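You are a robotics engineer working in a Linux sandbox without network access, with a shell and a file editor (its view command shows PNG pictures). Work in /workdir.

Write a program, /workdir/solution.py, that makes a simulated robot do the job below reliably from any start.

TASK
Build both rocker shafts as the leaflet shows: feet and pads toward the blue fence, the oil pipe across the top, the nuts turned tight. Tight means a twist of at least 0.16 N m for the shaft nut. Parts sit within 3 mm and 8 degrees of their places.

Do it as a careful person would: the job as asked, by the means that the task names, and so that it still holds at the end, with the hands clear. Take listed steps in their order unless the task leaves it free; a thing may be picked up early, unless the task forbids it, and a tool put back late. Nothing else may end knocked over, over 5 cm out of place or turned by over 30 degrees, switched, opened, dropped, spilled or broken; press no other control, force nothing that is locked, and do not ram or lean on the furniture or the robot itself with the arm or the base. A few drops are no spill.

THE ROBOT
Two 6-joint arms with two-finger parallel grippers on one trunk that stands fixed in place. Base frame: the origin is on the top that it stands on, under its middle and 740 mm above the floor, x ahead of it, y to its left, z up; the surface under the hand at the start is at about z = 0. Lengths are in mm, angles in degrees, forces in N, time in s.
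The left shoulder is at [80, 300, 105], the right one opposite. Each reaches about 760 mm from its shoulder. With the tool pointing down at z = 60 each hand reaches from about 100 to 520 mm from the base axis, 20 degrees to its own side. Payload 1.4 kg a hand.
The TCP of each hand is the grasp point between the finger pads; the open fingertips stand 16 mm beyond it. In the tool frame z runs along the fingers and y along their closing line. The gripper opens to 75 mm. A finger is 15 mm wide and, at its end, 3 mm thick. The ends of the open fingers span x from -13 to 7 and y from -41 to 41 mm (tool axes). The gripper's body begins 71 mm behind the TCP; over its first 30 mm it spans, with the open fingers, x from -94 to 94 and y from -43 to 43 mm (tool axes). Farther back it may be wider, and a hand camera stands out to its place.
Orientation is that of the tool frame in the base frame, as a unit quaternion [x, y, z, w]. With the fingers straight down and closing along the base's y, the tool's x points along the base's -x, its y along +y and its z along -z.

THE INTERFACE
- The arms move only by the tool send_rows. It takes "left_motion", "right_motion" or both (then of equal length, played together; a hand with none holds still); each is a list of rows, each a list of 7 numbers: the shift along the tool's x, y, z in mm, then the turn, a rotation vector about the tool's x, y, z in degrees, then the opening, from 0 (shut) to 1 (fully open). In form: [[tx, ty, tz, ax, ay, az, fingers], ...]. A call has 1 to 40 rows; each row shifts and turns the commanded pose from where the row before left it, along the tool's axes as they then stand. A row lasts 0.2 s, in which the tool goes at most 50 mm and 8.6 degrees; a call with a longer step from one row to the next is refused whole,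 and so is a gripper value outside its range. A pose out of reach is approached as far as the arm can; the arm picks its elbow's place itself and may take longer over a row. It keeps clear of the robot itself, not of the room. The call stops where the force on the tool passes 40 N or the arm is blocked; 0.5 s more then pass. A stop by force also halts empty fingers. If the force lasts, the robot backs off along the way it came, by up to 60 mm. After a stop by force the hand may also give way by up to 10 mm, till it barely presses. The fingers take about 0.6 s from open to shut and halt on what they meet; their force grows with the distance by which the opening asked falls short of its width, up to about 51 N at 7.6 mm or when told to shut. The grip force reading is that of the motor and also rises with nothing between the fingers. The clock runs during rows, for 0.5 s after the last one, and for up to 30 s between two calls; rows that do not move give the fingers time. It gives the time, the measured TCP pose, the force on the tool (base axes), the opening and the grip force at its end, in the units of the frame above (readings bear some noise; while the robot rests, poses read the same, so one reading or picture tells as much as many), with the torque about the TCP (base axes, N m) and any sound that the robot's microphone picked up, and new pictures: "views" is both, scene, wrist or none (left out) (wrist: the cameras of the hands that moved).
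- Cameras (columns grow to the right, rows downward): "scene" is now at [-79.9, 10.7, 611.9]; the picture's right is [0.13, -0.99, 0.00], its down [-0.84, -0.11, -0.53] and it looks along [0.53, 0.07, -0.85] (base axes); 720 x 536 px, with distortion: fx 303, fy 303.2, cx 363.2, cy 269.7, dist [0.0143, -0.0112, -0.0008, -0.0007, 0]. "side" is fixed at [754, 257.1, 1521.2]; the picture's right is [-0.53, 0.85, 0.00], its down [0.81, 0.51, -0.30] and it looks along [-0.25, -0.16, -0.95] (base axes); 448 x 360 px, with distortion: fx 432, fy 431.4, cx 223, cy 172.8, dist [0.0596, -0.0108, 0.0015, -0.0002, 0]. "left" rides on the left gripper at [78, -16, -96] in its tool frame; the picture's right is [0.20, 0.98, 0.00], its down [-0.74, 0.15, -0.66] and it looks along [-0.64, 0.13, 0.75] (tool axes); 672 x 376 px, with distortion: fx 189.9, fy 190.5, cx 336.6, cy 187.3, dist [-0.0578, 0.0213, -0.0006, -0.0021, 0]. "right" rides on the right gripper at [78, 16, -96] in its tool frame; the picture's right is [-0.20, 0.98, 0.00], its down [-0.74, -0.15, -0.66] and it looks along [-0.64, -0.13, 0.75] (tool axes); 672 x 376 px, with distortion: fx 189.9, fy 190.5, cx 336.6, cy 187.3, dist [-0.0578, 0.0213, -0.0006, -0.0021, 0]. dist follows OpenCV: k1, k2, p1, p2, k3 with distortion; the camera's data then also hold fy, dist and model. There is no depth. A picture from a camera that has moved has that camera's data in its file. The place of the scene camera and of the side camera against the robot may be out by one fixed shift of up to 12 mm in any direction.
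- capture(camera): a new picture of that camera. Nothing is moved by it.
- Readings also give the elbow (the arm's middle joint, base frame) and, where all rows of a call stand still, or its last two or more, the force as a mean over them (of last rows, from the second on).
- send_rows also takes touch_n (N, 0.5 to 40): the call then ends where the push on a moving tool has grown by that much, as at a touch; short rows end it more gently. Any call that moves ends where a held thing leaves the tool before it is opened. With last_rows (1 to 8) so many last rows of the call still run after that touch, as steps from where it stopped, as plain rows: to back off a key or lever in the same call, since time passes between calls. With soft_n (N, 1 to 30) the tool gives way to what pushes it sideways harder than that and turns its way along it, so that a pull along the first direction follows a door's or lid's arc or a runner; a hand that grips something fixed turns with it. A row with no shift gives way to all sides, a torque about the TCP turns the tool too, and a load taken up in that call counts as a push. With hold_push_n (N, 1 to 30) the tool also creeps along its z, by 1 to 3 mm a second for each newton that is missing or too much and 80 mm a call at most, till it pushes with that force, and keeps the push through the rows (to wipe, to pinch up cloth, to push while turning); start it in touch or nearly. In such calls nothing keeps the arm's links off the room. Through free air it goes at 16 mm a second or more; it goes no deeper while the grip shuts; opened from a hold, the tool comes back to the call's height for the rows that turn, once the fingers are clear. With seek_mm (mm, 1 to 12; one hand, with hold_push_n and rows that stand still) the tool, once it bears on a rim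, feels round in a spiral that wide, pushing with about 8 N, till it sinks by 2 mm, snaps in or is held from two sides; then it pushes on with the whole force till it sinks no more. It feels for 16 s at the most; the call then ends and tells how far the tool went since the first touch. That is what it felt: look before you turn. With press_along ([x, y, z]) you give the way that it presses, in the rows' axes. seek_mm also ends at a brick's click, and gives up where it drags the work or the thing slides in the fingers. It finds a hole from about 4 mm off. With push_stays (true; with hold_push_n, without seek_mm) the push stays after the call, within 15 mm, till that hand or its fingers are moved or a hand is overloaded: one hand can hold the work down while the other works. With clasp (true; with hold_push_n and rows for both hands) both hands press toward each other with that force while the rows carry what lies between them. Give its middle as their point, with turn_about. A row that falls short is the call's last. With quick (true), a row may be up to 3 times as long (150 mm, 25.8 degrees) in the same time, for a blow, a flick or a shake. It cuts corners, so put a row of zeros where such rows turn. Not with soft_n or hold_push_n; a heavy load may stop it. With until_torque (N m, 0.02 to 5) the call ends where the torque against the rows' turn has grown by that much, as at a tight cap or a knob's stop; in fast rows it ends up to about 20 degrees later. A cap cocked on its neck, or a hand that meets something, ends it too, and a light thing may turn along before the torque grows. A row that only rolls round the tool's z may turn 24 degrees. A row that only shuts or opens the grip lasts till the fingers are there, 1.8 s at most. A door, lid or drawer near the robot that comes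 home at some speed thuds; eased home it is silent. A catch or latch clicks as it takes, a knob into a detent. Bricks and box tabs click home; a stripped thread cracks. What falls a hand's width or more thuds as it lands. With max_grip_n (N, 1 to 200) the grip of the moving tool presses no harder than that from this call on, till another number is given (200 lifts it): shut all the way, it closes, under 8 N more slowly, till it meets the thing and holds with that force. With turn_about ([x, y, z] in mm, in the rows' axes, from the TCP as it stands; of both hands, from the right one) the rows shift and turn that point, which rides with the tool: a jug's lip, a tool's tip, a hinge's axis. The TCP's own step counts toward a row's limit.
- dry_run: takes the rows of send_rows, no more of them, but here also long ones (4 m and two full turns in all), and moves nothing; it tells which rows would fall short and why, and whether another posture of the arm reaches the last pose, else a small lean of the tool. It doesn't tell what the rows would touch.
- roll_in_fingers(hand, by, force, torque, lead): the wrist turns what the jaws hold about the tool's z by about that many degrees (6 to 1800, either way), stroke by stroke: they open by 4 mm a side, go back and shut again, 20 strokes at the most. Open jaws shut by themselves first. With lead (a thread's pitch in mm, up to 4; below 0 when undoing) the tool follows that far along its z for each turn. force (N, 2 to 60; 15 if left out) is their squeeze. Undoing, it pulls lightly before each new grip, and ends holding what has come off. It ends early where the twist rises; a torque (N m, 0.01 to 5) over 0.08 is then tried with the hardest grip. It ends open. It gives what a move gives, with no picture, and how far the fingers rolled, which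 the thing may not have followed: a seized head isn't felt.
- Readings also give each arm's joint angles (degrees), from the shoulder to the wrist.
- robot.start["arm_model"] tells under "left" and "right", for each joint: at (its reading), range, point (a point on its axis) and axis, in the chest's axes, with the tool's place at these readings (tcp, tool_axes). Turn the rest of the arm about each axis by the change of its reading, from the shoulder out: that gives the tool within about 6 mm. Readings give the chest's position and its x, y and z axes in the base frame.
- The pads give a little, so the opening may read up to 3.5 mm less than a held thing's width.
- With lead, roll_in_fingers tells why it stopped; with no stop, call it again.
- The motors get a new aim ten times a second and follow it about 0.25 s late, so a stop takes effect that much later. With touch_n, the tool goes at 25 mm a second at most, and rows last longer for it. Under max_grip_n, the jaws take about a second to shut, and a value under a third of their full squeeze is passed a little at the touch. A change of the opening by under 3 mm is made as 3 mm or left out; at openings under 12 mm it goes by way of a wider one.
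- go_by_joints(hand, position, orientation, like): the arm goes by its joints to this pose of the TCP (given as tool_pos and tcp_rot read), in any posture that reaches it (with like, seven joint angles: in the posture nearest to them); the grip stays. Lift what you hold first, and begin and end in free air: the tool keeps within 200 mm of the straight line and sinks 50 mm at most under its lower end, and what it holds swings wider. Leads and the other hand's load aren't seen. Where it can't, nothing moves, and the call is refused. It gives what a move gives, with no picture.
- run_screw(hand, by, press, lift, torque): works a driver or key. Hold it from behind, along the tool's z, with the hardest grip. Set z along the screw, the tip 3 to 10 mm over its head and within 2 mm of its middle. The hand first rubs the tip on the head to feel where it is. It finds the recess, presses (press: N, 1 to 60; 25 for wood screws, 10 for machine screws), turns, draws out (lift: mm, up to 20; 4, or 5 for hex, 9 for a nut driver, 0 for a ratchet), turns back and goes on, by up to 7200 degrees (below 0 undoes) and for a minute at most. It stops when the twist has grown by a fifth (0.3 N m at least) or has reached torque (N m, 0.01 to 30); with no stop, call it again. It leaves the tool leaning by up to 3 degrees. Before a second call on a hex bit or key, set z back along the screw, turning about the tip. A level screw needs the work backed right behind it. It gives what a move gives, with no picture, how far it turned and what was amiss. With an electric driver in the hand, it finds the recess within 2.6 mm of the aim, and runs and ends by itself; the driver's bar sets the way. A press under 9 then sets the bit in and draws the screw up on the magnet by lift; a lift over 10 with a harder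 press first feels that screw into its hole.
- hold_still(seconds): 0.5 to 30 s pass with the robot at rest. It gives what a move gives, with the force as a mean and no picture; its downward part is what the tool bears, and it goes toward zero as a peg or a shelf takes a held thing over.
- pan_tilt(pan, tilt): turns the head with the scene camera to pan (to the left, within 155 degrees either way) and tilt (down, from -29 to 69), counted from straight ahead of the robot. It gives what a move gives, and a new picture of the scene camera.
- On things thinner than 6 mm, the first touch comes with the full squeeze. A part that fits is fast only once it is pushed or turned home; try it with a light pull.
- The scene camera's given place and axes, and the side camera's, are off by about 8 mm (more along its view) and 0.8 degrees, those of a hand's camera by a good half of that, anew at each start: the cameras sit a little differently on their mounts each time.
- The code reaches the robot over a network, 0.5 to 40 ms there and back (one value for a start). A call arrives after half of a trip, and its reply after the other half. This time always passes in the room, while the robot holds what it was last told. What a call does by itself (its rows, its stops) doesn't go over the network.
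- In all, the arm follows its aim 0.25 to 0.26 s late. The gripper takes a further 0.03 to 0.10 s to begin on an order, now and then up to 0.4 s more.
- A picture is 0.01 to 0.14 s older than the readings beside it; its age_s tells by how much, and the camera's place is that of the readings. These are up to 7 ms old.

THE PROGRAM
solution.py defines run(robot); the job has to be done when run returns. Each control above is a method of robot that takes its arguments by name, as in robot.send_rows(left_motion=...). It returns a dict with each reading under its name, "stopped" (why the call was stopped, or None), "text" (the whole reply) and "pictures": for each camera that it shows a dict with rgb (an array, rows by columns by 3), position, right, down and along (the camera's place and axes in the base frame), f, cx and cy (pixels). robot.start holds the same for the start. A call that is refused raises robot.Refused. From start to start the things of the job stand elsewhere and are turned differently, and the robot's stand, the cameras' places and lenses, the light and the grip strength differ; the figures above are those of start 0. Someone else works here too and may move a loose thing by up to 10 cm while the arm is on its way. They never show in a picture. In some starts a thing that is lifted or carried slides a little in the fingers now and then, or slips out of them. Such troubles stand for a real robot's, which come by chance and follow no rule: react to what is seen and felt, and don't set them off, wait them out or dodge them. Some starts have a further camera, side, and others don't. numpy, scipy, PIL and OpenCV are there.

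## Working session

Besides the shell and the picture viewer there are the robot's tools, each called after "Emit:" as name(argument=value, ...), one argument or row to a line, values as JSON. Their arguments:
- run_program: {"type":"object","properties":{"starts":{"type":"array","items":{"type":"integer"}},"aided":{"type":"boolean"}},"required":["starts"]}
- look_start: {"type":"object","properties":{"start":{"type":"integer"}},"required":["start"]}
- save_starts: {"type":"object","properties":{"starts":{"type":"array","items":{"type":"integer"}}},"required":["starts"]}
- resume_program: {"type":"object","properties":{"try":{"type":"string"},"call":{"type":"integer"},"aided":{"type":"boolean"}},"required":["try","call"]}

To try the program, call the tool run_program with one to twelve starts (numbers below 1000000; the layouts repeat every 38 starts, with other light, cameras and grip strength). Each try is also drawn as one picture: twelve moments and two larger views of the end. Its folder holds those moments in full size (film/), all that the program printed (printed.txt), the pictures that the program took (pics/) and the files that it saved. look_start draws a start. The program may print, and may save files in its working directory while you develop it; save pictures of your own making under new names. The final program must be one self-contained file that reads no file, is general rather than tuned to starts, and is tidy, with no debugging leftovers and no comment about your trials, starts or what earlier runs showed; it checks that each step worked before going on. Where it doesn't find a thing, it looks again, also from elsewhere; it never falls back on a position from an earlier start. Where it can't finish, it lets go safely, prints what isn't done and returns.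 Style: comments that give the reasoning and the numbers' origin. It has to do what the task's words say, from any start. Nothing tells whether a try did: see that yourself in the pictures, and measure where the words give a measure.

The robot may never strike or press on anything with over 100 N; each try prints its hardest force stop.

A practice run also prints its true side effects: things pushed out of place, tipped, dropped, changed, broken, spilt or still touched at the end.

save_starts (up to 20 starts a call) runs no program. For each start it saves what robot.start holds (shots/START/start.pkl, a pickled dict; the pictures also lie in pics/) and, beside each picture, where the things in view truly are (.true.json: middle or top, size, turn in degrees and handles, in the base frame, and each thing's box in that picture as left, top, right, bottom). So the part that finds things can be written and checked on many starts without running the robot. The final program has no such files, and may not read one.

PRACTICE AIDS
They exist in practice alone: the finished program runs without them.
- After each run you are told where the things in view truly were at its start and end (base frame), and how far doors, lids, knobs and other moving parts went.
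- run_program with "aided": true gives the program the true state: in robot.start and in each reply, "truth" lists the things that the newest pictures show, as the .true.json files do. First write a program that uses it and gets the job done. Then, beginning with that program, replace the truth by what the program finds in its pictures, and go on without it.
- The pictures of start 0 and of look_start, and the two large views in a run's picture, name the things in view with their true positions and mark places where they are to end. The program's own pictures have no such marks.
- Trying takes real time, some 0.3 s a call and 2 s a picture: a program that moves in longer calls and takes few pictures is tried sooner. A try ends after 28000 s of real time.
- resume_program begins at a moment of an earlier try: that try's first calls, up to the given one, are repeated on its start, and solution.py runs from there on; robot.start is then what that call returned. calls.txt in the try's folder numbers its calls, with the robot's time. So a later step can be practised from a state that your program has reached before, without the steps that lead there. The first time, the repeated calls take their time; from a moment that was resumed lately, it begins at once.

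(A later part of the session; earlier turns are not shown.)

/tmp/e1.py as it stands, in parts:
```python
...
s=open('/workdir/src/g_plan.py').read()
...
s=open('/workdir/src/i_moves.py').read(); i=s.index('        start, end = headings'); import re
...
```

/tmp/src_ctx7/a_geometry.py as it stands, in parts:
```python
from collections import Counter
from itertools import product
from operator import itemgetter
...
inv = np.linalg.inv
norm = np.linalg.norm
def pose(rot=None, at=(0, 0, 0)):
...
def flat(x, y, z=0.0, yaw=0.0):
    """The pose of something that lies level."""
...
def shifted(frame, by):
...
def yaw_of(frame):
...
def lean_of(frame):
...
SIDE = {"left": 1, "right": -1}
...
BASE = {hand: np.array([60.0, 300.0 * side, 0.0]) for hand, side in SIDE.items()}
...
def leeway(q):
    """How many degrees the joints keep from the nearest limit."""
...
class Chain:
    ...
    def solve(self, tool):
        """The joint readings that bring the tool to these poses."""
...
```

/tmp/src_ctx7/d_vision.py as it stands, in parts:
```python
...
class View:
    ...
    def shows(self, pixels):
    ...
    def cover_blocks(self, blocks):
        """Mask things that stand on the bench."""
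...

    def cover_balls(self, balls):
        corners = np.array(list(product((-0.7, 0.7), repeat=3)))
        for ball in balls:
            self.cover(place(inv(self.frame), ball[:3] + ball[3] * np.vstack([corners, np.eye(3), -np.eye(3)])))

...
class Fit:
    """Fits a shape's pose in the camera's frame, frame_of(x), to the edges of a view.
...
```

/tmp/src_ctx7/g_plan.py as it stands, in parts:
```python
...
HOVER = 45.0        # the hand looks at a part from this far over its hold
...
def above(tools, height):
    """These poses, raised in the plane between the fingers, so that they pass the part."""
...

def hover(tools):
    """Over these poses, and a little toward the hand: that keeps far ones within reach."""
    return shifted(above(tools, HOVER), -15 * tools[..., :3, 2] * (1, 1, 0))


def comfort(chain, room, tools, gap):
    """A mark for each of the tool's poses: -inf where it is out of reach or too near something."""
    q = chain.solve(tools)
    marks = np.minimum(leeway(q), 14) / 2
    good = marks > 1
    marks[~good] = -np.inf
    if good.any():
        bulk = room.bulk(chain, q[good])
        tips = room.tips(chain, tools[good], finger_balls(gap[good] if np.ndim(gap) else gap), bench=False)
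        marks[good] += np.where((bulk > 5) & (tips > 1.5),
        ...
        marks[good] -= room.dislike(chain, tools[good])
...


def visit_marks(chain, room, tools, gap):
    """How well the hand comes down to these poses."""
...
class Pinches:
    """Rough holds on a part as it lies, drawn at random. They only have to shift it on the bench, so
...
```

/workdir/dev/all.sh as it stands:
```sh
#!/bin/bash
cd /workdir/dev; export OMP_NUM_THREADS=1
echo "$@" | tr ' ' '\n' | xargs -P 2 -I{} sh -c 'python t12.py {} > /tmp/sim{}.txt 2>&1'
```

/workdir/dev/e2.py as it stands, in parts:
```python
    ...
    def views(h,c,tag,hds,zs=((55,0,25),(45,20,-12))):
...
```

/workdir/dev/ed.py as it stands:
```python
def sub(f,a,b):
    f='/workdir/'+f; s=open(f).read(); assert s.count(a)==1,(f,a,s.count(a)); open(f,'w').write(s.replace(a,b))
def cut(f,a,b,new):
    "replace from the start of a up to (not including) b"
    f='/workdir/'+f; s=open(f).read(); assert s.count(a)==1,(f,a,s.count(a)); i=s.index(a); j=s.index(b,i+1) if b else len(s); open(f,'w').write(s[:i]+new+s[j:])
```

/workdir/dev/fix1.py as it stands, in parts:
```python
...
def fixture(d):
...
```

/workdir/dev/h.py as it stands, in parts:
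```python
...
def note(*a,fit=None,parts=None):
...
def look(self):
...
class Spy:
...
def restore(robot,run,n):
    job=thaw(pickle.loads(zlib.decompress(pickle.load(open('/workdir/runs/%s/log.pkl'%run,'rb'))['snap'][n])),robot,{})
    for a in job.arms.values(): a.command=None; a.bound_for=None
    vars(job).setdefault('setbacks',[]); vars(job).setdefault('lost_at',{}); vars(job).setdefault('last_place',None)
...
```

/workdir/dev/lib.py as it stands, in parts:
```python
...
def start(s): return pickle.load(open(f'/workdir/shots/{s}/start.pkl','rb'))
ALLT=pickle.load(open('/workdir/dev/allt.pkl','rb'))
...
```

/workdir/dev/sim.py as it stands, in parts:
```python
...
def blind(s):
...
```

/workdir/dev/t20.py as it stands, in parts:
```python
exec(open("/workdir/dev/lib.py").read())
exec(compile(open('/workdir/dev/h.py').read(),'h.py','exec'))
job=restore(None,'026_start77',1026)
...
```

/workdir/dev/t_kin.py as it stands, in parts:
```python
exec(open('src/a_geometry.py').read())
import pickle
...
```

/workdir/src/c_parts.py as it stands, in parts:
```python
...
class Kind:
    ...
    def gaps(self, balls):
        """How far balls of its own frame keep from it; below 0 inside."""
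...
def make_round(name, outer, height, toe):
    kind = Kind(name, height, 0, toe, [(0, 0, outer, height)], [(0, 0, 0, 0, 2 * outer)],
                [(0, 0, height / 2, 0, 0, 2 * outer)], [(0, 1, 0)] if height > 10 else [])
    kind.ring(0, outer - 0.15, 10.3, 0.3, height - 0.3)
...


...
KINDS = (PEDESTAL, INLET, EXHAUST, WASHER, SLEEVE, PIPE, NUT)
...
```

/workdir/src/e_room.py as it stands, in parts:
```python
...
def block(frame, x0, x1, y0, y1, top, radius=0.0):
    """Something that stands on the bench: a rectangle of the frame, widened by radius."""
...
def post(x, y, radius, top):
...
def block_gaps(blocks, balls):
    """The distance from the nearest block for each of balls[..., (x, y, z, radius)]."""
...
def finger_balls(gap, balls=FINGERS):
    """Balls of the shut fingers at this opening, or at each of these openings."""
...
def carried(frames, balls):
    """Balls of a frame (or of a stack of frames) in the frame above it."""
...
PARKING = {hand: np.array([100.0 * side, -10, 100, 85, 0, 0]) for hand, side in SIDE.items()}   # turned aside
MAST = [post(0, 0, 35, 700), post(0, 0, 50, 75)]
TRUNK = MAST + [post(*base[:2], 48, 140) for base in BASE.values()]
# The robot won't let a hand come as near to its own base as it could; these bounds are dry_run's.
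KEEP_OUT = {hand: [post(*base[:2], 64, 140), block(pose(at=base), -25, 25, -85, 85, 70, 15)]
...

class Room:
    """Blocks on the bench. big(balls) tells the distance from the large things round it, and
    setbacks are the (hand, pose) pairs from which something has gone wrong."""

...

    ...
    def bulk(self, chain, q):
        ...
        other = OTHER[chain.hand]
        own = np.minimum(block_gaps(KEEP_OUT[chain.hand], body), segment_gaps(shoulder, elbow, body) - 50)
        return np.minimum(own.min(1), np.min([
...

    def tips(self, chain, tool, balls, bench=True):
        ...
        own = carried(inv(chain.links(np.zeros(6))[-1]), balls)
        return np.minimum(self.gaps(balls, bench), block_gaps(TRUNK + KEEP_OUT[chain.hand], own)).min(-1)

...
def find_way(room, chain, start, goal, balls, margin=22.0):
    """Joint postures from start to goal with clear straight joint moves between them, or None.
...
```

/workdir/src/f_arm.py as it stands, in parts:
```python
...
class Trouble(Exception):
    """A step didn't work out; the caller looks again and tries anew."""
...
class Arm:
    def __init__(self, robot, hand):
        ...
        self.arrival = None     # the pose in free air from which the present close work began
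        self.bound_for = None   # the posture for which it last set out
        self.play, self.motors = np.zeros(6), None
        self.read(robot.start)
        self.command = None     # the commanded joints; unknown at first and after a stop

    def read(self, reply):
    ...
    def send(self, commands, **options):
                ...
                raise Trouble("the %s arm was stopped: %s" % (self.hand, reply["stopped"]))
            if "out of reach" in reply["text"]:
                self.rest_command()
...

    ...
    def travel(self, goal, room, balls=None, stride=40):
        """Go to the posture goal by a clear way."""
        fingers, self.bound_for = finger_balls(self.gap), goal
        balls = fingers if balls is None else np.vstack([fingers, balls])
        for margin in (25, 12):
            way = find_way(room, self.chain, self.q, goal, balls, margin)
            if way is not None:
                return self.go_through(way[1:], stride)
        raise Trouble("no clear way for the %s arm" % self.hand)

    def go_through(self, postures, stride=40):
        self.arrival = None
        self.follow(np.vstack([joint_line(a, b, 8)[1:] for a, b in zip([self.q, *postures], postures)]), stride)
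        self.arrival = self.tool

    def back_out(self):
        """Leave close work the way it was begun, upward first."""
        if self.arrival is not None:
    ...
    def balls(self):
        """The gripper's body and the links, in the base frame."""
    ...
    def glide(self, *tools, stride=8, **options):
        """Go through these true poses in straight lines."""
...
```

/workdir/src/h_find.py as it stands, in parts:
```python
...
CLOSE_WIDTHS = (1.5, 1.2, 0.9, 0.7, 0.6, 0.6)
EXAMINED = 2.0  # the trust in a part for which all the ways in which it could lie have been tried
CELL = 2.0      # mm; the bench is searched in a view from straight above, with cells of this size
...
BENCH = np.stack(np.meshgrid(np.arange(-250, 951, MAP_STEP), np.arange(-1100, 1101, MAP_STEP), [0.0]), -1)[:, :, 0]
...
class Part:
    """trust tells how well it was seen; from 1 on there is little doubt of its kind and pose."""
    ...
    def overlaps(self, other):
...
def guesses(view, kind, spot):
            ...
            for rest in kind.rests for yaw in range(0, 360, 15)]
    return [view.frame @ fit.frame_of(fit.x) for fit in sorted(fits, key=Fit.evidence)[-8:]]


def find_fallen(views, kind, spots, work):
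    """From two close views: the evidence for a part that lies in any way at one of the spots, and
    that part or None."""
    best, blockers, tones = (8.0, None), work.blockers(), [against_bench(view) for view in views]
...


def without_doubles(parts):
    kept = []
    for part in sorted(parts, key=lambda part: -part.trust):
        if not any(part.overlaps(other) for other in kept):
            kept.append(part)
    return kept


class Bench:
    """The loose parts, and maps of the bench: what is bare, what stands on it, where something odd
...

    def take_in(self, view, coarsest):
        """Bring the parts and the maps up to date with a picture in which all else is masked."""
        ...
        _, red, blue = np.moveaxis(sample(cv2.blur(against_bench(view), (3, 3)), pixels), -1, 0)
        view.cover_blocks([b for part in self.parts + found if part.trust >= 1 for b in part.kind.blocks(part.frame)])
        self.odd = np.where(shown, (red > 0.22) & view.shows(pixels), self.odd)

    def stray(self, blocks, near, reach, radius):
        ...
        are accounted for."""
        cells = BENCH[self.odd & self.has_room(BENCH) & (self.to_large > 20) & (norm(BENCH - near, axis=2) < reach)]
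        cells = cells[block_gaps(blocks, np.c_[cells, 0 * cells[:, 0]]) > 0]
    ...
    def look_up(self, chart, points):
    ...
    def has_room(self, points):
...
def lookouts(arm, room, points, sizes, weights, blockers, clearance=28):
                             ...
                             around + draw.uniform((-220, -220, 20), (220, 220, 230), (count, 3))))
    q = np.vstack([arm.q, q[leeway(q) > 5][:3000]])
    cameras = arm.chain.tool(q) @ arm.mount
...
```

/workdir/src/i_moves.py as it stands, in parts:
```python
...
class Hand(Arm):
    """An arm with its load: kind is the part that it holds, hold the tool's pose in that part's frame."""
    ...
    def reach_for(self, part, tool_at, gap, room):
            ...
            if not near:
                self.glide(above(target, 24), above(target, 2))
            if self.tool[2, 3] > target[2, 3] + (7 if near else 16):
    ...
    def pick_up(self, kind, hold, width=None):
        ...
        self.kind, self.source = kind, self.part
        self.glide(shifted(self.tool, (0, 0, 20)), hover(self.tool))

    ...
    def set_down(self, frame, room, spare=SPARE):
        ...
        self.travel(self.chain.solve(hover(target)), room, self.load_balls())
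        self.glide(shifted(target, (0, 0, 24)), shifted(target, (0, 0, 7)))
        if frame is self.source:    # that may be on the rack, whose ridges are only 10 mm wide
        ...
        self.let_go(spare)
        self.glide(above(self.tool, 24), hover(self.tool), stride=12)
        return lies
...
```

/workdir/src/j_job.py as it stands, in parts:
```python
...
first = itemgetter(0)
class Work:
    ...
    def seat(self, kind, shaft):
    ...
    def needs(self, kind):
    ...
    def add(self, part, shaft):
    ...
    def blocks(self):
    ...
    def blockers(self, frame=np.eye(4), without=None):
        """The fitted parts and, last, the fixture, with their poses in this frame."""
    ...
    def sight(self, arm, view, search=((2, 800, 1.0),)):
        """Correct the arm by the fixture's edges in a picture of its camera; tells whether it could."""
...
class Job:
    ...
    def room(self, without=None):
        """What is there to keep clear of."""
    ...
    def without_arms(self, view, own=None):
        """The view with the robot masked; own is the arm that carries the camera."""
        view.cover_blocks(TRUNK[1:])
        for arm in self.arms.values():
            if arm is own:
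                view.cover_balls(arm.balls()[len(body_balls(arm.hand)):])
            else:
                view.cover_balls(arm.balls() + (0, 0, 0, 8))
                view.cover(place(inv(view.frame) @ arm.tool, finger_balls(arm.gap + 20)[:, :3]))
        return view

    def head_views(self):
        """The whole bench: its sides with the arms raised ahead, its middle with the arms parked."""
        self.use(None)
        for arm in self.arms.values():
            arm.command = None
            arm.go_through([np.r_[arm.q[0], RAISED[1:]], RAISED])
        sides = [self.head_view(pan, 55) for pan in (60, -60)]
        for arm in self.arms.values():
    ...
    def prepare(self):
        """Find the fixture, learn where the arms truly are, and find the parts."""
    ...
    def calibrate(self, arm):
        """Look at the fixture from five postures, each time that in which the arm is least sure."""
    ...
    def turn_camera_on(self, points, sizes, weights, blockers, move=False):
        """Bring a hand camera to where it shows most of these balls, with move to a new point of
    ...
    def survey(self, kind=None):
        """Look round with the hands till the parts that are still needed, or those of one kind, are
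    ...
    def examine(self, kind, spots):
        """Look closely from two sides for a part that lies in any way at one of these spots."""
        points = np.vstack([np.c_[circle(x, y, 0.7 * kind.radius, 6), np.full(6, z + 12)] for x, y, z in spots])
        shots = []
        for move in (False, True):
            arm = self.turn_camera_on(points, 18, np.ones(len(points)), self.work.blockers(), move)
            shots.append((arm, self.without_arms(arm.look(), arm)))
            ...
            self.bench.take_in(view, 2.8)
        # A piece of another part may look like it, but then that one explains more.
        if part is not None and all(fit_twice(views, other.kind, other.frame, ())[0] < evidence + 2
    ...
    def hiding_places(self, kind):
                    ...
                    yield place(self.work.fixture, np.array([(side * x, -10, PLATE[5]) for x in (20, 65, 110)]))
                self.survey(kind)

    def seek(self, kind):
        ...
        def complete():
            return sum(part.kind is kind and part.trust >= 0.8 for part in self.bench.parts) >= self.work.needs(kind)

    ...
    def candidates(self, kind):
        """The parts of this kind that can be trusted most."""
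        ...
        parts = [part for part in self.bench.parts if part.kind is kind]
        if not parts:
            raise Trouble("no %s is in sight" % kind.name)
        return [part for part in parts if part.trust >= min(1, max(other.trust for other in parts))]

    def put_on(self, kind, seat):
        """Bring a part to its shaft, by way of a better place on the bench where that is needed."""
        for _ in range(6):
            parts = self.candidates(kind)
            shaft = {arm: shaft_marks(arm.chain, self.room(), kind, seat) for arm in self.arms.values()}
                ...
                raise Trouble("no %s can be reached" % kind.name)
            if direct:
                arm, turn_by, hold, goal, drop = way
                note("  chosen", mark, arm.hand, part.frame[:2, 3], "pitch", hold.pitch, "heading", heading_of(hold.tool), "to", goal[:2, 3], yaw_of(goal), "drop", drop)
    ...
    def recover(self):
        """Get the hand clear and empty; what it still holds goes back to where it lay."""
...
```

```bash
cd /workdir/dev; export OMP_NUM_THREADS=1; rm -rf /tmp/src_ctx8; cp -r ../src /tmp/src_ctx8; python - <<'EOF'
from lib import *
L=pickle.load(open('../runs/028_start76/log.pkl','rb'))
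for c in L['calls']:
    if 'out of reach' in c['out'].get('text','') and c['n']<900:
        t=c['out']['text']; i=t.index('out of reach'); print(c['n'],t[max(0,i-50):i+260].replace('\n',' ')); print({k:np.round(v) for k,v in c['out'].items() if 'joint' in k})
EOF
python - <<'EOF'
from ed import *
cut('src/e_room.py',"# The robot won't let a hand come as near","\n\nclass Room",'''# The robot won't let a hand come as near to the arms' bases as it could; these bounds are dry_run's.
KEEP_OUT = [b for base in BASE.values()
            for b in (post(*base[:2], 60, 140), block(pose(at=base), -20, 20, -83, 83, 66, 28))]
''')
sub('src/e_room.py',"block_gaps(KEEP_OUT[chain.hand], body)","block_gaps(KEEP_OUT, body)")
sub('src/e_room.py',"block_gaps(TRUNK + KEEP_OUT[chain.hand], own)","block_gaps(MAST + KEEP_OUT, own)")
sub('src/c_parts.py',"[(0, 1, 0)] if height > 10 else [])","[(0, 1, 0)])")
# guesses, find_fallen
cut('src/h_find.py',"    return [view.frame @ fit.frame_of(fit.x) for fit in sorted(fits","\n\ndef find_fallen",'''    kept = []
    for fit in sorted(fits, key=Fit.evidence, reverse=True):
        frame = view.frame @ fit.frame_of(fit.x)
        # Poses count as different where some of one's inner points lie outside the other.
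        if all((kind.gaps(carried(inv(other) @ frame, kind.balls)) + kind.balls[:, 3]).max() > 0 for other in kept):
            kept.append(frame)
    return kept[:8]
''')
sub('src/h_find.py',"cells = BENCH[self.odd & self.has_room(BENCH) & (self.to_large > 20) & (norm(BENCH - near, axis=2) < reach)]",
 "cells = BENCH[self.odd & self.has_room(BENCH) & (self.to_large > 30) & (BENCH[..., 0] > 20)\n                      & (norm(BENCH - near, axis=2) < reach)]")
sub('src/h_find.py',"    q = np.vstack([arm.q, q[leeway(q) > 5][:3000]])","    q = np.vstack([arm.q, q[(leeway(q) > 5) & (q[:, 0] * SIDE[arm.hand] > -88)][:3000]])   # not behind the mast")
EOF
```

```text
426 -26.0] left_elbow: [78.9, 327.1, 363.9] left hand out of reach, approached as far as the arm can: row 3 (row 3: the arm would meet the robot's body; short by 32.0 mm and 5.0 degrees) right_tool_pos: [24.5, -496.6, 185.1] right_tcp_rot: [0.767, 0.64, -0.036, 0.035] right_wrist_force: [0.3, 1.3, -0.8] right_wri
{'left_joint angles': array([125., -12.,   0.,  90.,  57.,  63., -26.]), 'right_joint angles': array([-100.,  -10.,    0.,   99.,   85.,   90.,   -0.]), "left joints allow a turn about the tool's z of": array([70.,  0.])}
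430 -24.8] left_elbow: [86.9, 342.1, 359.9] left hand out of reach, approached as far as the arm can: row 2 (row 2: the arm would meet the robot's body; short by 24.0 mm and 4.0 degrees) right_tool_pos: [24.5, -496.6, 185.2] right_tcp_rot: [0.767, 0.64, -0.036, 0.035] right_wrist_force: [1.1, 0.9, -0.4] right_wri
{'left_joint angles': array([123., -15.,   0.,  87.,  60.,  66., -25.]), 'right_joint angles': array([-100.,  -10.,    0.,   99.,   85.,   90.,   -0.]), "left joints allow a turn about the tool's z of": array([90.,  0.])}
863 -16.1] left_elbow: [79.9, 280.0, 368.8] left hand out of reach, approached as far as the arm can: row 1 (row 1: the arm can't take that pose from this posture; short by 0.0 mm and 3.0 degrees) right_tool_pos: [24.3, -491.5, 181.5] right_tcp_rot: [0.769, 0.638, -0.032, 0.026] right_wrist_force: [0.2, -3.2, 0.8
{'left_joint angles': array([ 45.,   2.,   0., 129.,  42., 145., -16.]), 'right_joint angles': array([-100.,  -10.,    0.,  100.,   85.,   90.,    0.]), "left joints allow a turn about the tool's z of": array([ 100., -140.])}
```

```bash
cd /workdir/dev; export OMP_NUM_THREADS=1; python - <<'EOF'
from ed import *
sub('src/h_find.py',"    q = np.vstack([arm.q, q[(leeway(q) > 5) & (q[:, 0] * SIDE[arm.hand] > -88)][:3000]])   # not behind the mast",
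 "    ahead = np.abs(q[:, 0] * SIDE[arm.hand] - 8) < 96       # neither behind the mast nor behind the robot\n    q = np.vstack([arm.q, q[ahead & (leeway(q) > 5)][:3000]])")
cut('src/j_job.py',"        shots = []\n        for move in (False, True):\n            arm = self.turn_camera_on(points, 18","        # A piece of another part may",'''        views = []
        for move in (False, True):
            arm = self.turn_camera_on(points, 18, np.ones(len(points)), self.work.blockers(), move)
            views.append(self.without_arms(arm.look(), arm))
            self.work.sight(arm, views[-1])
        # Known parts are masked; but where a kind is one too many, that may be the fallen part.
        known = [part for part in self.bench.parts if part.trust >= LIKELY]
        known = [b for part in known if self.bench.count(part.kind) <= self.work.needs(part.kind)
                 for b in part.kind.blocks(part.frame)]
        evidence, part = find_fallen([view.without(known) for view in views], kind, spots, self.work)
        note("examine", kind.name, spots[0], evidence, *([] if part is None else ["at", part.frame[:3, 3], "lean", lean_of(part.frame), "yaw", yaw_of(part.frame), np.array(part.features) * 10]), parts=(views[1], [] if part is None else [part]))
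        for view in views:
            self.bench.take_in(view.without(self.work.blocks()), 2.8)
''')
sub('src/d_vision.py',"    def cover_balls(self, balls):",'''    def without(self, blocks):
        """A copy in which these things are masked."""
        view = copy(self)
        view.mask = self.mask.copy()
        view.cover_blocks(blocks)
        return view

    def cover_balls(self, balls):''')
sub('src/a_geometry.py',"from itertools import product","from copy import copy\nfrom itertools import product")
sub('src/h_find.py',"EXAMINED = 2.0  #","LIKELY = 0.8    # the trust that the head camera's pictures give to true parts, and seldom to anything else\nEXAMINED = 2.0  #")
sub('src/h_find.py',"    def take_in(self, view, coarsest):",'''    def count(self, kind, trust=LIKELY):
        return sum(part.kind is kind and part.trust >= trust for part in self.parts)

    def take_in(self, view, coarsest):''')
sub('src/h_find.py',"        view.cover_blocks([b for part in self.parts + found if part.trust >= 1 for b in part.kind.blocks(part.frame)])\n        self.odd = np.where(shown, (red > 0.22) & view.shows(pixels), self.odd)",
"        rest = view.without([b for part in self.parts + found if part.trust >= 1 for b in part.kind.blocks(part.frame)])\n        self.odd = np.where(shown, (red > 0.22) & rest.shows(pixels), self.odd)")
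sub('src/j_job.py',"            return sum(part.kind is kind and part.trust >= 0.8 for part in self.bench.parts) >= self.work.needs(kind)","            return self.bench.count(kind) >= self.work.needs(kind)")
cut('src/j_job.py',"        self.survey(kind)\n        # One that has fallen","        if not parts:",'''        if not 0 < self.bench.count(kind, 1) <= self.work.needs(kind):
            self.survey(kind)
        parts = [part for part in self.bench.parts if part.kind is kind]
''')
sub('src/j_job.py',"        return [part for part in parts if part.trust >= min(1, max(other.trust for other in parts))]",
'''        # One that has tipped over may be in the way, so it comes first.
        return ([part for part in parts if lean_of(part.frame) >= 1]
                or [part for part in parts if part.trust >= min(1, max(other.trust for other in parts))])''')
sub('src/j_job.py',"        for _ in range(6):\n            parts = self.candidates(kind)","        for _ in range(8):\n            parts = self.candidates(kind)")
sub('src/j_job.py','''            if direct:
                arm, turn_by''','''            if kind in self.lost_at and part.trust < EXAMINED:
                # It may be one that has fallen, and look upright though it lies on its back.
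                self.examine(kind, [self.last_place])
                for other in self.bench.parts:
                    if other.kind is kind and other.overlaps(part):
                        other.trust = EXAMINED
                continue
            if direct:
                arm, turn_by''')
EOF
grep -n -B12 -A3 "TROUBLE the fingers met\|TROUBLE the right arm can't" ../runs/026_start77/notes.txt | cut -c1-200
```

```text
237- 320 p79    down 107.66 [  2.2  -0.6 129.7  -0.8  -3.1  -0.1] [-3.   0.1 16. ]
238- 323 p79  lookout left 0.89 0.00
239- 325 p80    fixture [ 0.1  0.2 -0.1  0.  -0.  -0. ] 0.64 208
240- 325 p80    seated sleeve 82.00 [ 0.1 -0.2 -0.3 -0. ] 0.36 29 colour 0.00
241- 325 p80  lookout left 0.87 154.77
242- 327 p81    fixture [ 0.4  0.4  0.6 -0.  -0.1 -0.1] 0.64 204
243- 327 p81    seated sleeve 82.00 [ 0.2 -0.1 -0.2  0. ] 0.64 28 colour 0.00
244- 327 p81  SNAP 327 7 clock [699.7]
245- 327 p81  survey []
246- 327 p81  plan sleeve [16]
247- 327 p81    chosen 15.99 right [ 670.  -106.2] pitch 45 heading -0.00 to [367.1 -14.7] 0.31 drop 0.00
248- 332 p82    see sleeve [ 0.2  0.   0.1  0.  -0.  -0.   5.7  0.6  0. ] 0.82 colour 0.00
249: 333 p82  TROUBLE the fingers met something beside the sleeve
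250- 350 p87    found pip(272,-34)1.29 ped(275,142)1.00 ped(239,-271)0.95 exh(291,289)0.94 was(456,-126)0.76 was(456,-250)0.74
251- 350 p87    found pip(271,-34)1.29 ped(274,143)1.00 ped(238,-270)0.95 exh(290,289)0.93 was(456,-125)0.85 was(456,-250)0.84 nut(570,64)0.37
252- 350 p87    found pip(273,-35)1.28 ped(276,142)1.00 ped(241,-272)0.96 exh(293,287)0.94 was(457,-127)0.76 was(458,-251)0.71 nut(572,63)0.36
--
258- 354 p88  lookout right 0.80 290.82
259- 356 p89    fixture [ 0.4 -0.1  0.9 -0.1 -0.  -0. ] 0.52 219
260- 356 p89    seated sleeve 82.00 [-0.1 -0.3  0.1  0. ] 0.15 26 colour 0.00
261- 356 p89  survey [('sle', 0, 0, 1)]
262- 356 p89  lookout right 0.09 422.35
263- 358 p90    fixture [0. 0. 0. 0. 0. 0.] 0.00 0
264- 358 p90    found sle(672,-104)1.14
265- 358 p90  survey []
266- 358 p90  survey []
267- 358 p90  plan sleeve [13]
268- 358 p90    chosen 13.12 right [ 672.2 -104.7] pitch 45 heading -0.00 to [367.1 -14.7] 0.31 drop 0.00
269- 361 p91    see sleeve [ 0.1 -0.  -0.   0.  -0.  -0.   4.2  1.7  0. ] 0.80 colour 0.00
270: 361 p91  TROUBLE the right arm can't reach there
271- 378 p96    found pip(272,-34)1.29 ped(275,143)1.00 exh(292,289)0.95 ped(239,-271)0.94 was(456,-126)0.75 was(457,-250)0.73
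272- 378 p96    found pip(271,-34)1.28 ped(274,143)0.99 exh(291,289)0.94 ped(238,-270)0.94 was(456,-250)0.85 was(455,-125)0.84 ped(539,54)0.36
273- 378 p96    found pip(273,-35)1.27 ped(276,141)1.01 ped(241,-272)0.97 exh(293,288)0.93 was(457,-127)0.76 was(459,-251)0.72 nut(571,62)0.37
```

```bash
cd /workdir/dev; export OMP_NUM_THREADS=1; sed -n 280,300p ../runs/026_start77/notes.txt | cut -c1-170; python - <<'EOF'
from lib import *
L=pickle.load(open('../runs/026_start77/log.pkl','rb'))
for c in L['calls']:
    if 329<=c['n']<=334 and 'cmds' in c:
        print(c['n'],len(c['cmds']),'cmd',c['cmds'][-1].round(1),'mot',c['motors'].round(1),'tool',c['tool'][:3,3].round(1),'F',c['out']['right_wrist_force'])
        if c['n']==333: print(c['cmds'].round(1))
EOF
```

```text
 384 p98    fixture [-0.1  0.4 -0.7 -0.1 -0.   0. ] 0.61 144
 384 p98    seated sleeve 82.00 [ 0.1 -0.1 -0.2 -0. ] 0.11 29 colour 0.00
 384 p98  survey [('sle', 0, 0, 1)]
 384 p98  lookout right 0.09 335.30
 386 p99    fixture [0. 0. 0. 0. 0. 0.] 0.00 0
 386 p99    found inl(541,55)1.10 nut(498,-46)1.02 sle(666,-105)0.98
 386 p99  survey [('sle', 1, 0, 1)]
 386 p99  lookout right 0.69 196.17
 388 p100   fixture [0. 0. 0. 0. 0. 0.] 0.00 0
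 388 p100   found sle(671,-104)1.24
 388 p100 survey []
 388 p100 survey []
 388 p100 plan sleeve [13]
 388 p100   shift 14.95 right [ 671.7 -104.5] lean 0.00 tool [-0.7  0.4 -0.7] at [-9.2 -0.9 26.5] skew [ 18.9 -10.9  -3.3] gap 48.00 to [122.1 174.1   0. ] lean 0.00
 391 p101   see sleeve [-0.6  0.4 -0.4 -0.  -0.   0.  -2.3 -2.4  0. ] 0.81 colour 0.00
 395 p102   see sleeve [ 0.4 -0.2 -0.1  0.  -0.  -0.   1.4 -0.6  0. ] 0.75 colour False
 397 p102   grasp off [-1.1  1.2 -1.1  0.1 -0.5  0. ]
 398 p102   gap 26.60
 402 p102   set down [ 4.5 -3.   6.1 -0.9 -1.6 -0.3]
 405 p102 survey [('sle', 1, 0, 1)]
 405 p102 lookout right 0.07 311.53
330 29 cmd [18.6 60.2 37.7 40.6  3.1 -0. ] mot [18.6 59.7 36.6 42.6  2.7 -0.4] tool [ 656.4 -106.3   72.1] F [-6.8, -3.0, -0.2]
331 2 cmd [18.6 60.2 37.7 40.6  3.1 -0. ] mot [18.6 59.9 36.3 42.7  2.8 -0.4] tool [ 656.9 -106.5   72.3] F [-7.7, -3.0, -0.9]
333 11 cmd [17.4 63.8 35.9 37.6  2.   0.3] mot [17.7 63.5 35.2 39.4  2.4 -0.2] tool [ 669.4 -107.4   48.3] F [-5.7, -1.7, 0.0]
[[17.7 61.9 34.1 43.3  3.1 -0. ]
 [17.6 63.6 32.3 43.6  3.1 -0. ]
 [17.5 65.5 29.9 44.1  2.  -0. ]
 [17.4 67.8 27.  44.9  2.   0.3]
 [17.4 68.5 29.5 42.8  2.   0.3]
 [17.4 64.3 32.6 40.4  2.   0.3]
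 [17.4 64.  34.9 38.5  2.   0.3]
 [17.4 63.8 35.9 37.6  2.   0.3]
 [17.4 63.8 35.9 37.6  2.   0.3]
 [17.4 63.8 35.9 37.6  2.   0.3]
 [17.4 63.8 35.9 37.6  2.   0.3]]
```

```bash
cd /workdir/dev; export OMP_NUM_THREADS=1; python - <<'EOF'
from ed import *
cut('src/g_plan.py',"def hover(tools):","\n\ndef comfort",'''def hover(tools, height=HOVER):
    """Over these poses, and a little toward the hand, so that a far reach grows no farther."""
    return shifted(above(tools, height), -height / 3 * tools[..., :3, 2] * (1, 1, 0))
''')
sub('src/i_moves.py',"self.glide(above(target, 24), above(target, 2))","self.glide(hover(target, 24), hover(target, 2))")
sub('src/i_moves.py',"self.glide(shifted(self.tool, (0, 0, 20)), hover(self.tool))","self.glide(shifted(self.tool, (0, 0, 12)), hover(self.tool))")
sub('src/i_moves.py',"self.glide(shifted(target, (0, 0, 24)), shifted(target, (0, 0, 7)))","self.glide(hover(target, 24), shifted(target, (0, 0, 7)))")
sub('src/i_moves.py',"self.glide(above(self.tool, 24), hover(self.tool), stride=12)","self.glide(hover(self.tool), stride=12)")
cut('src/f_arm.py',"        fingers, self.bound_for = finger_balls(self.gap), goal","    def go_through",'''        fingers, self.bound_for = finger_balls(self.gap), goal
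        every = fingers if balls is None else np.vstack([fingers, balls])
        for margin in (25, 12):
            way = find_way(room, self.chain, self.q, goal, every, margin)
            if way is not None:
                self.trail = way
                return self.go_through(way[1:], stride)
        if balls is not None or not self.trail:
            raise Trouble("no clear way for the %s arm" % self.hand)
        # Boxed in: back the way it came, and anew from there.
        back, self.trail = self.trail[::-1], []
        self.go_through(back, stride)
        self.travel(goal, room, None, stride)

''')
sub('src/f_arm.py',"        self.bound_for = None   # the posture for which it last set out\n","        self.bound_for = None   # the posture for which it last set out\n        self.trail = []         # and the way that it took\n")
sub('src/j_job.py','''        for arm in self.arms.values():
            self.calibrate(arm)
        self.survey()
''','''        for arm in self.arms.values():
            self.persist(self.calibrate, arm)
        self.persist(self.survey)

    def persist(self, task, *arguments):
        """Looking round does no harm, so after any trouble it is simply begun again."""
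        for _ in range(3):
            try:
                return task(*arguments)
            except Trouble as trouble:
                print("Trying again, as %s." % trouble)
                note("TROUBLE", trouble)
                self.recover()
        task(*arguments)
''')
sub('dev/h.py',"a.command=None; a.bound_for=None","a.command=None; a.bound_for=None; a.trail=[]")
EOF
cat t12.py; grep -n "hover\|above(" ../src/*.py | cut -c1-150
```

```text
exec(open("/workdir/dev/lib.py").read())
for f in ('h','sim'): exec(compile(open(f'/workdir/dev/{f}.py').read(),f+'.py','exec'))
S=int(sys.argv[1]); r=Sim(start(S)); blind(S); t=time.time(); snap=lambda j:note('SNAP',len(j.work.fitted))
def save(**k): open(f'/tmp/notes{S}.txt','w').write('\n'.join(NOTES))
if len(sys.argv)>2: exec(sys.argv[2])
run(r); print(S,'robot s',round(r.t),'calls',len(CALLS),'rows',r.rows,'pics',r.pics,'cpu',round(time.time()-t),'staged',sum('  shift' in n for n in NOTES))
../src/g_plan.py:14:def above(tools, height):
../src/g_plan.py:20:def hover(tools, height=HOVER):
../src/g_plan.py:22:    return shifted(above(tools, height), -height / 3 * tools[..., :3, 2] * (1, 1, 0))
../src/g_plan.py:44:    marks[good] = np.minimum(marks[good], comfort(chain, room, hover(tools[good]), gap[good] if np.ndim(gap) else gap))
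../src/g_plan.py:154:        tools = inv(part.frame) @ above(tools, np.maximum(0, ground - finger_height(tools, gaps))[:, None])
../src/i_moves.py:72:        self.travel(self.chain.solve(hover(tool_at(frame))), room)
../src/i_moves.py:88:                self.glide(hover(target, 24), hover(target, 2))
../src/i_moves.py:103:        self.glide(shifted(self.tool, (0, 0, 12)), hover(self.tool))
../src/i_moves.py:128:        self.travel(self.chain.solve(hover(target)), room, self.load_balls())
../src/i_moves.py:129:        self.glide(hover(target, 24), shifted(target, (0, 0, 7)))
../src/i_moves.py:138:        self.glide(hover(self.tool), stride=12)
```

```bash
cd /workdir/dev; export OMP_NUM_THREADS=1; python - <<'EOF'
from ed import *
sub('src/f_arm.py',"        if balls is not None or not self.trail:","        if goal is not PARKING[self.hand] or not self.trail:")
sub('src/f_arm.py',"        self.travel(goal, room, None, stride)","        self.travel(goal, room, balls, stride)")
open('sim.py','a').write('''    _shift=Hand.shift
    def shift(a,part,pinches,k,goal,room):
        out=_shift(a,part,pinches,k,goal,room); JOB[0].bench.parts.append(Part(part.kind,flat(*goal[:2,3],0,yaw_of(goal)),2.0)); return out
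    Hand.shift=shift
    Job.examine=lambda j,kind,spots:None
    def step(j,kind,shaft,_s=Job.step):
        globals()['TRIES']=1
        try: _s(j,kind,shaft)
        except Trouble: j.recover(); j.work.add(Part(kind,j.work.seat(kind,shaft)),shaft)
    Job.step=step
''')
EOF
time ./all.sh 0 1; cat /tmp/sim0.txt /tmp/sim1.txt; grep -E "chosen|shift|TROUBLE" /tmp/notes1.txt | cut -c1-170
```

```text
A nut is tight, at 0.50 N m.
A nut is tight, at 0.50 N m.
0 robot s 1398 calls 606 rows 5413 pics 132 cpu 76 staged 6
A nut is tight, at 0.50 N m.
A nut is tight, at 0.50 N m.
1 robot s 1384 calls 612 rows 5327 pics 132 cpu 64 staged 6
  29 p7     chosen 23.87 left [ 343.8 -232.7] pitch 35 heading 90.00 to [361.5 117.3] -90.32 drop 34.10
  48 p7     chosen 24.50 right [ 598.8 -270.2] pitch 30 heading 95.00 to [360.8 -12.7] -90.32 drop 38.10
  66 p7     chosen 24.50 right [ 450. -127.] pitch 40 heading -0.00 to [361.5 117.3] 29.68 drop 16.10
  82 p7     chosen 25.68 right [ 450. -189.] pitch 25 heading -0.00 to [360.8 -12.7] 14.68 drop 32.10
  99 p7     shift 16.65 left [264.7 415.9] lean 0.00 tool [-0.2  0.  -1. ] at [ 1.9  0.  17.8] skew [-0.  -0.  -0.1] gap 54.00 to [425.1 334.7   0. ] lean 0.00
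 112 p7     chosen 22.51 left [425.1 334.7] pitch 40 heading 25.00 to [361.5 117.3] -90.32 drop 4.10
 129 p7     shift 16.65 right [124.5  78.8] lean 0.00 tool [-0.2  0.  -1. ] at [-1.9 -0.  17.8] skew [0.1 0.  0.1] gap 54.00 to [ 319.2 -159.6    0. ] lean 0.00
 143 p7     chosen 21.51 left [ 319.2 -159.6] pitch 40 heading 25.00 to [360.8 -12.7] -90.32 drop 4.10
 161 p7     chosen 26.00 left [ 117. -102.] pitch 25 heading -0.00 to [361.5 117.3] -15.32 drop 0.00
 177 p7     chosen 20.58 right [ 659. -108.] pitch 40 heading -0.00 to [360.8 -12.7] -0.32 drop 0.00
 201 p7     shift 16.61 left [533.8  54.1] lean 0.00 tool [-0.4 -0.2 -0.9] at [-4.9 -0.1 22.9] skew [-8.4 -3.1 10.5] gap 70.00 to [418.  347.5   0. ] lean 0.00
 214 p7     chosen 23.50 left [418.  347.5] pitch 30 heading 25.00 to [361.5 117.3] -90.32 drop 0.00
 229 p7     shift 17.75 left [286.3 288.9] lean 0.00 tool [ 0. -0. -1.] at [-0.  -0.  18.4] skew [0.1 0.  0.2] gap 70.00 to [412.6 320.6   0. ] lean 0.00
 240 p7     chosen 23.50 left [412.6 320.6] pitch 30 heading 25.00 to [360.8 -12.7] -90.32 drop 0.00
 254 p7     chosen 22.00 right [ 450. -251.] pitch 35 heading -0.00 to [361.5 117.3] 44.68 drop 0.00
 274 p7     chosen 26.00 right [ 450. -313.] pitch 25 heading -0.00 to [360.8 -12.7] 44.68 drop 0.00
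 288 p7     shift 20.49 right [268.4 143. ] lean 0.00 tool [-0.6 -0.  -0.8] at [-0.   5.7 19.2] skew [-0.   0.   0.1] gap 46.00 to [183.2 -18.2   0. ] lean 0.00
 299 p7     chosen 25.00 left [183.2 -18.2] pitch 25 heading 90.00 to [361.5 117.3] -90.32 drop 0.00
 315 p7     shift 19.23 right [ 231.7 -270.7] lean 0.00 tool [ 0.4 -0.  -0.9] at [ 3.6  6.  20.3] skew [-0.4 -0.  -1. ] gap 58.40 to [ 327.3 -364.4    0. ] lean 0.00
 328 p7     chosen 25.50 right [ 327.3 -364.4] pitch 30 heading 95.00 to [360.8 -12.7] -90.32 drop 0.00
 343 p7     chosen 25.42 right [264. -35.] pitch 35 heading -0.00 to [361.2  52.3] 89.68 drop 0.00
 362 p7     chosen 19.75 right [ 522.9 -104.3] pitch 40 heading -0.00 to [361.5 117.3] 29.68 drop 0.00
 483 p7     chosen 21.01 right [490. -49.] pitch 25 heading -0.00 to [360.8 -12.7] 29.68 drop 0.00
real	1m16.468s
user	2m17.725s
sys	0m0.995s
```

```bash
cd /workdir/dev; export OMP_NUM_THREADS=1; timeout 3000 ./all.sh $(seq 2 37); for s in $(seq 2 37); do grep -v "nut is tight" /tmp/sim$s.txt | cut -c1-150; done
```

```text
Still running in the background as job /tmp/bash_jobs.1000/eacc8202ab01 (pid 7638).
```

```bash
cat /tmp/bash_jobs.1000/eacc8202ab01/stdout; cd /workdir/dev; export OMP_NUM_THREADS=1; python - <<'EOF'
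from lib import *
# the parts that lie farthest from both bases, and nearest to one
rows=[]
for s in range(38):
    for t in ALLT[s]:
        d=[norm(np.array(t['centre'][:2])-b[:2]) for b in BASE.values()]; rows.append((min(d),s,t['name'],t['centre'][:2],t['yaw']))
rows.sort(key=lambda r:r[0])
for r in rows[:8]+rows[-14:]: print(round(r[0]),*r[1:])
EOF
```

```text
2 robot s 1336 calls 590 rows 5142 pics 128 cpu 49 staged 4
3 robot s 1326 calls 577 rows 5130 pics 128 cpu 50 staged 4
4 robot s 1323 calls 581 rows 5099 pics 128 cpu 48 staged 4
Trying again, as no inlet rocker can be reached.
5 robot s 1302 calls 567 rows 5029 pics 122 cpu 48 staged 4
6 robot s 1389 calls 603 rows 5374 pics 132 cpu 59 staged 6
7 robot s 1438 calls 623 rows 5564 pics 132 cpu 66 staged 6
8 robot s 1313 calls 575 rows 5066 pics 128 cpu 42 staged 4
Trying again, as no inlet rocker can be reached.
Trying again, as no inlet rocker can be reached.
9 robot s 1249 calls 544 rows 4830 pics 114 cpu 50 staged 3
Trying again, as no pipe can be reached.
10 robot s 1284 calls 563 rows 4953 pics 122 cpu 53 staged 4
Trying again, as no inlet rocker can be reached.
11 robot s 1334 calls 606 rows 5096 pics 130 cpu 61 staged 8
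Trying again, as no inlet rocker can be reached.
Traceback (most recent call last):
  File "/workdir/dev/t12.py", line 6, in <module>
    run(r); print(S,'robot s',round(r.t),'calls',len(CALLS),'rows',r.rows,'pics',r.pics,'cpu',round(time.time()-t),'staged',sum('  shift' in n for n i
    ~~~^^^
  File "h.py", line 86, in run
    try: _run(spy)
         ~~~~^^^^^
  File "/workdir/src/j_job.py", line 502, in run
    job.step(kind, shaft)
    ~~~~~~~~^^^^^^^^^^^^^
  File "sim.py", line 78, in step
    try: _s(j,kind,shaft)
         ~~^^^^^^^^^^^^^^
  File "h.py", line 77, in step
    _step(s,kind,shaft)
    ~~~~~^^^^^^^^^^^^^^
  File "/workdir/src/j_job.py", line 469, in step
    self.put_on(kind, part.frame)
    ~~~~~~~~~~~^^^^^^^^^^^^^^^^^^
  File "/workdir/src/j_job.py", line 361, in put_on
    ways += [(*self.plan_shift(part, shaft), part, False) for part in parts]
               ~~~~~~~~~~~~~~~^^^^^^^^^^^^^
  File "/workdir/src/j_job.py", line 333, in plan_shift
    ways = [(*best_shift(arm.chain, room, part, pinches, spots[best], onward[best]), arm) for arm in shaft]
              ~~~~~~~~~~^^^^^^^^^^^^^^^^^^^^^^^^^^^^^^^^^^^^^^^^^^^^^^^^^^^^^^^^^^^
  File "/workdir/src/g_plan.py", line 189, in best_shift
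    n = draw.choice(np.argsort(np.where(fit, costs - taken[k], np.inf))[:min(1000, fit.sum())], 8000)
  File "numpy/random/_generator.pyx", line 869, in numpy.random._generator.Generator.choice
ValueError: a cannot be empty unless no samples are taken
13 robot s 1446 calls 625 rows 5603 pics 134 cpu 54 staged 7
Trying again, as the seat of the pipe can't be reached.
14 robot s 1324 calls 579 rows 5116 pics 126 cpu 55 staged 6
15 robot s 1340 calls 588 rows 5168 pics 130 cpu 52 staged 5
16 robot s 1372 calls 592 rows 5320 pics 130 cpu 55 staged 5
17 robot s 1401 calls 616 rows 5403 pics 134 cpu 65 staged 7
18 robot s 1357 calls 592 rows 5247 pics 128 cpu 53 staged 4
Trying again, as no exhaust rocker can be reached.
19 robot s 1349 calls 601 rows 5178 pics 128 cpu 53 staged 7
20 robot s 1374 calls 599 rows 5308 pics 130 cpu 61 staged 5
21 robot s 1369 calls 590 rows 5311 pics 130 cpu 54 staged 5
22 robot s 1395 calls 607 rows 5395 pics 132 cpu 61 staged 6
23 robot s 1520 calls 660 rows 5882 pics 142 cpu 85 staged 11
24 robot s 1400 calls 600 rows 5435 pics 130 cpu 55 staged 5
25 robot s 1378 calls 597 rows 5337 pics 130 cpu 52 staged 5
Trying again, as no inlet rocker is in sight.
26 robot s 1523 calls 630 rows 5979 pics 178 cpu 80 staged 4
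27 robot s 1295 calls 564 rows 5005 pics 124 cpu 39 staged 2
28 robot s 1407 calls 612 rows 5437 pics 132 cpu 54 staged 6
Trying again, as the seat of the pipe can't be reached.
29 robot s 1351 calls 585 rows 5233 pics 126 cpu 47 staged 6
30 robot s 1298 calls 568 rows 5013 pics 126 cpu 49 staged 3
31 robot s 1329 calls 577 rows 5141 pics 128 cpu 44 staged 4
32 robot s 1312 calls 572 rows 5068 pics 126 cpu 46 staged 3
33 robot s 1322 calls 580 rows 5102 pics 128 cpu 46 staged 4
34 robot s 1383 calls 595 rows 5365 pics 130 cpu 59 staged 5
35 robot s 1323 calls 575 rows 5120 pics 128 cpu 44 staged 4
36 robot s 1414 calls 613 rows 5471 pics 132 cpu 59 staged 6
Trying again, as the seat of the pipe can't be reached.
37 robot s 1236 calls 551 rows 4751 pics 122 cpu 38 staged 4
104 6 spacer sleeve [143.0, -237.0] -35.0
104 11 spacer sleeve [143.0, 237.0] -176.0
104 4 inlet rocker [160.0, 270.0] 80.0
105 26 spacer sleeve [134.0, -225.0] 42.0
120 7 exhaust rocker [162.0, 236.0] -100.0
121 20 exhaust rocker [174.0, 260.0] -99.0
121 36 exhaust rocker [145.0, 214.0] -93.0
122 3 shaft pedestal [177.0, 266.0] -151.0
582 20 spacer sleeve [638.0, -228.0] 170.0
583 23 spacer sleeve [570.0, -582.0] 143.0
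584 21 spacer sleeve [640.0, -234.0] -44.0
587 22 shaft pedestal [609.0, -93.0] 107.0
595 25 spacer sleeve [603.0, -56.0] -31.0
602 0 inlet rocker [592.0, -18.0] 168.0
605 8 spacer sleeve [604.0, -35.0] -116.0
611 11 shaft nut [613.0, 561.0] 51.0
618 28 shaft pedestal [671.0, -209.0] 95.0
627 17 exhaust rocker [685.0, 349.0] -175.0
629 1 spacer sleeve [659.0, -108.0] 68.0
653 24 shaft pedestal [646.0, -12.0] -107.0
695 19 exhaust rocker [754.0, 337.0] -90.0
769 11 inlet rocker [775.0, 584.0] -14.0
```

```bash
cd /workdir/dev; export OMP_NUM_THREADS=1; cat > t25.py <<'EOF'
# why is a part out of reach? (kinematic, fresh layout)
exec(open("/workdir/dev/lib.py").read())
for f in ('h','sim'): exec(compile(open(f'/workdir/dev/{f}.py').read(),f+'.py','exec'))
def setup(S):
    r=Sim(start(S)); blind(S); j=Job(Spy(r)); j.prepare(); return j
if __name__=='__main__':
    S=int(sys.argv[1]); kind={k.name[:3]:k for k in KINDS}[sys.argv[2]]; j=setup(S)
    print('fixture',j.work.fixture[:2,3],yaw_of(j.work.fixture))
    for p in [p for p in j.bench.parts if p.kind is kind]:
        P=Pinches(p); print(p.frame[:2,3],yaw_of(p.frame).round(),'to_large',j.bench.look_up(j.bench.to_large,p.frame[None,:3,3]))
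        for a in j.arms.values():
            T=p.frame@P.tools; q=a.chain.solve(T); ok=(leeway(q)>2)&(leeway(a.chain.solve(hover(T)))>2); room=j.room(p); s='%s %d reach %d'%(a.hand,len(T),ok.sum())
            if ok.any():
                for nm,rm in (('robot',Room([])),('big',Room([],room.big)),('work',Room(j.work.blocks())),('all',room)):
                    s+=' %s %d'%(nm,np.isfinite(visit_marks(a.chain,rm,T[ok],P.gaps[ok])).sum())
            print('   ',s)
EOF
for a in "5 inl" "9 inl" "10 pip" "12 inl" "26 inl"; do echo "== $a"; python t25.py $a; grep -B3 TROUBLE /tmp/notes${a% *}.txt | cut -c1-160; done
```

```text
== 5 inl
fixture [369.8 153.6] -89.57408453241429
[396.9 632.9] 128.0 to_large [346.8]
    left 3401 reach 1456 robot 1325 big 1325 work 1325 all 1325
    right 3401 reach 0
[441.  300.5] 11.0 to_large [134.1]
    left 3401 reach 1234 robot 1016 big 772 work 0 all 0
    right 3401 reach 8 robot 0 big 0 work 0 all 0
 181 p7     seated sleeve 82.00 [0. 0. 0. 0.] 0.80 100 colour 0
 181 p7   SNAP 8
 181 p7   plan inlet rocker [None]
 181 p7   TROUBLE no inlet rocker can be reached
== 9 inl
fixture [358.9  60.7] -89.19681257442892
[465.6 271. ] 93.0 to_large [89.4]
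    left 3401 reach 2282 robot 2089 big 1247 work 1570 all 754
    right 3401 reach 55 robot 2 big 2 work 0 all 0
[512.8 147.7] -25.0 to_large [106.5]
    left 3401 reach 991 robot 773 big 734 work 133 all 100
    right 3401 reach 24 robot 10 big 10 work 0 all 0
 100 p7     seated washer 62.00 [0. 0. 0. 0.] 0.80 100 colour 0
 100 p7   SNAP 4
 100 p7   plan inlet rocker [None, None]
 100 p7   TROUBLE no inlet rocker can be reached
--
 154 p7     seated sleeve 82.00 [0. 0. 0. 0.] 0.80 100 colour 0
 154 p7   SNAP 8
 154 p7   plan inlet rocker [None]
 154 p7   TROUBLE no inlet rocker can be reached
== 10 pip
fixture [302.    5.5] -89.31921046627555
[486.  -4.] 167.0 to_large [130.6]
    left 3205 reach 564 robot 457 big 419 work 83 all 50
    right 3205 reach 665 robot 564 big 564 work 136 all 134
 307 p7     seated pedestal 126.00 [0. 0. 0. 0.] 0.80 100 colour 0
 307 p7   SNAP 14
 307 p7   plan pipe [None]
 307 p7   TROUBLE no pipe can be reached
== 12 inl
fixture [362.5 139.4] -89.97868797645204
[419.9 436.3] 136.0 to_large [158.6]
    left 3401 reach 1982 robot 1795 big 1689 work 1787 all 1649
    right 3401 reach 0
[213.2 346.4] -19.0 to_large [346.5]
    left 3401 reach 355 robot 318 big 318 work 202 all 202
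    right 3401 reach 1 robot 0 big 0 work 0 all 0
 189 p7     seated sleeve 82.00 [0. 0. 0. 0.] 0.80 100 colour 0
 189 p7   SNAP 8
 189 p7   plan inlet rocker [None]
 189 p7   TROUBLE no inlet rocker can be reached
== 26 inl
fixture [310.6 101. ] -89.92790355648461
[297.8 340.6] -106.0 to_large [277.2]
    left 3401 reach 2158 robot 2022 big 2022 work 1601 all 1568
    right 3401 reach 100 robot 8 big 8 work 6 all 3
 186 p7   survey [('inl', 0, 0, 1)]
 186 p7   lookout left 0.13 296.02
 187 p7     fixture [0. 0. 0. 0. 0. 0.] 0.80 100
 187 p7   TROUBLE no inlet rocker is in sight
```

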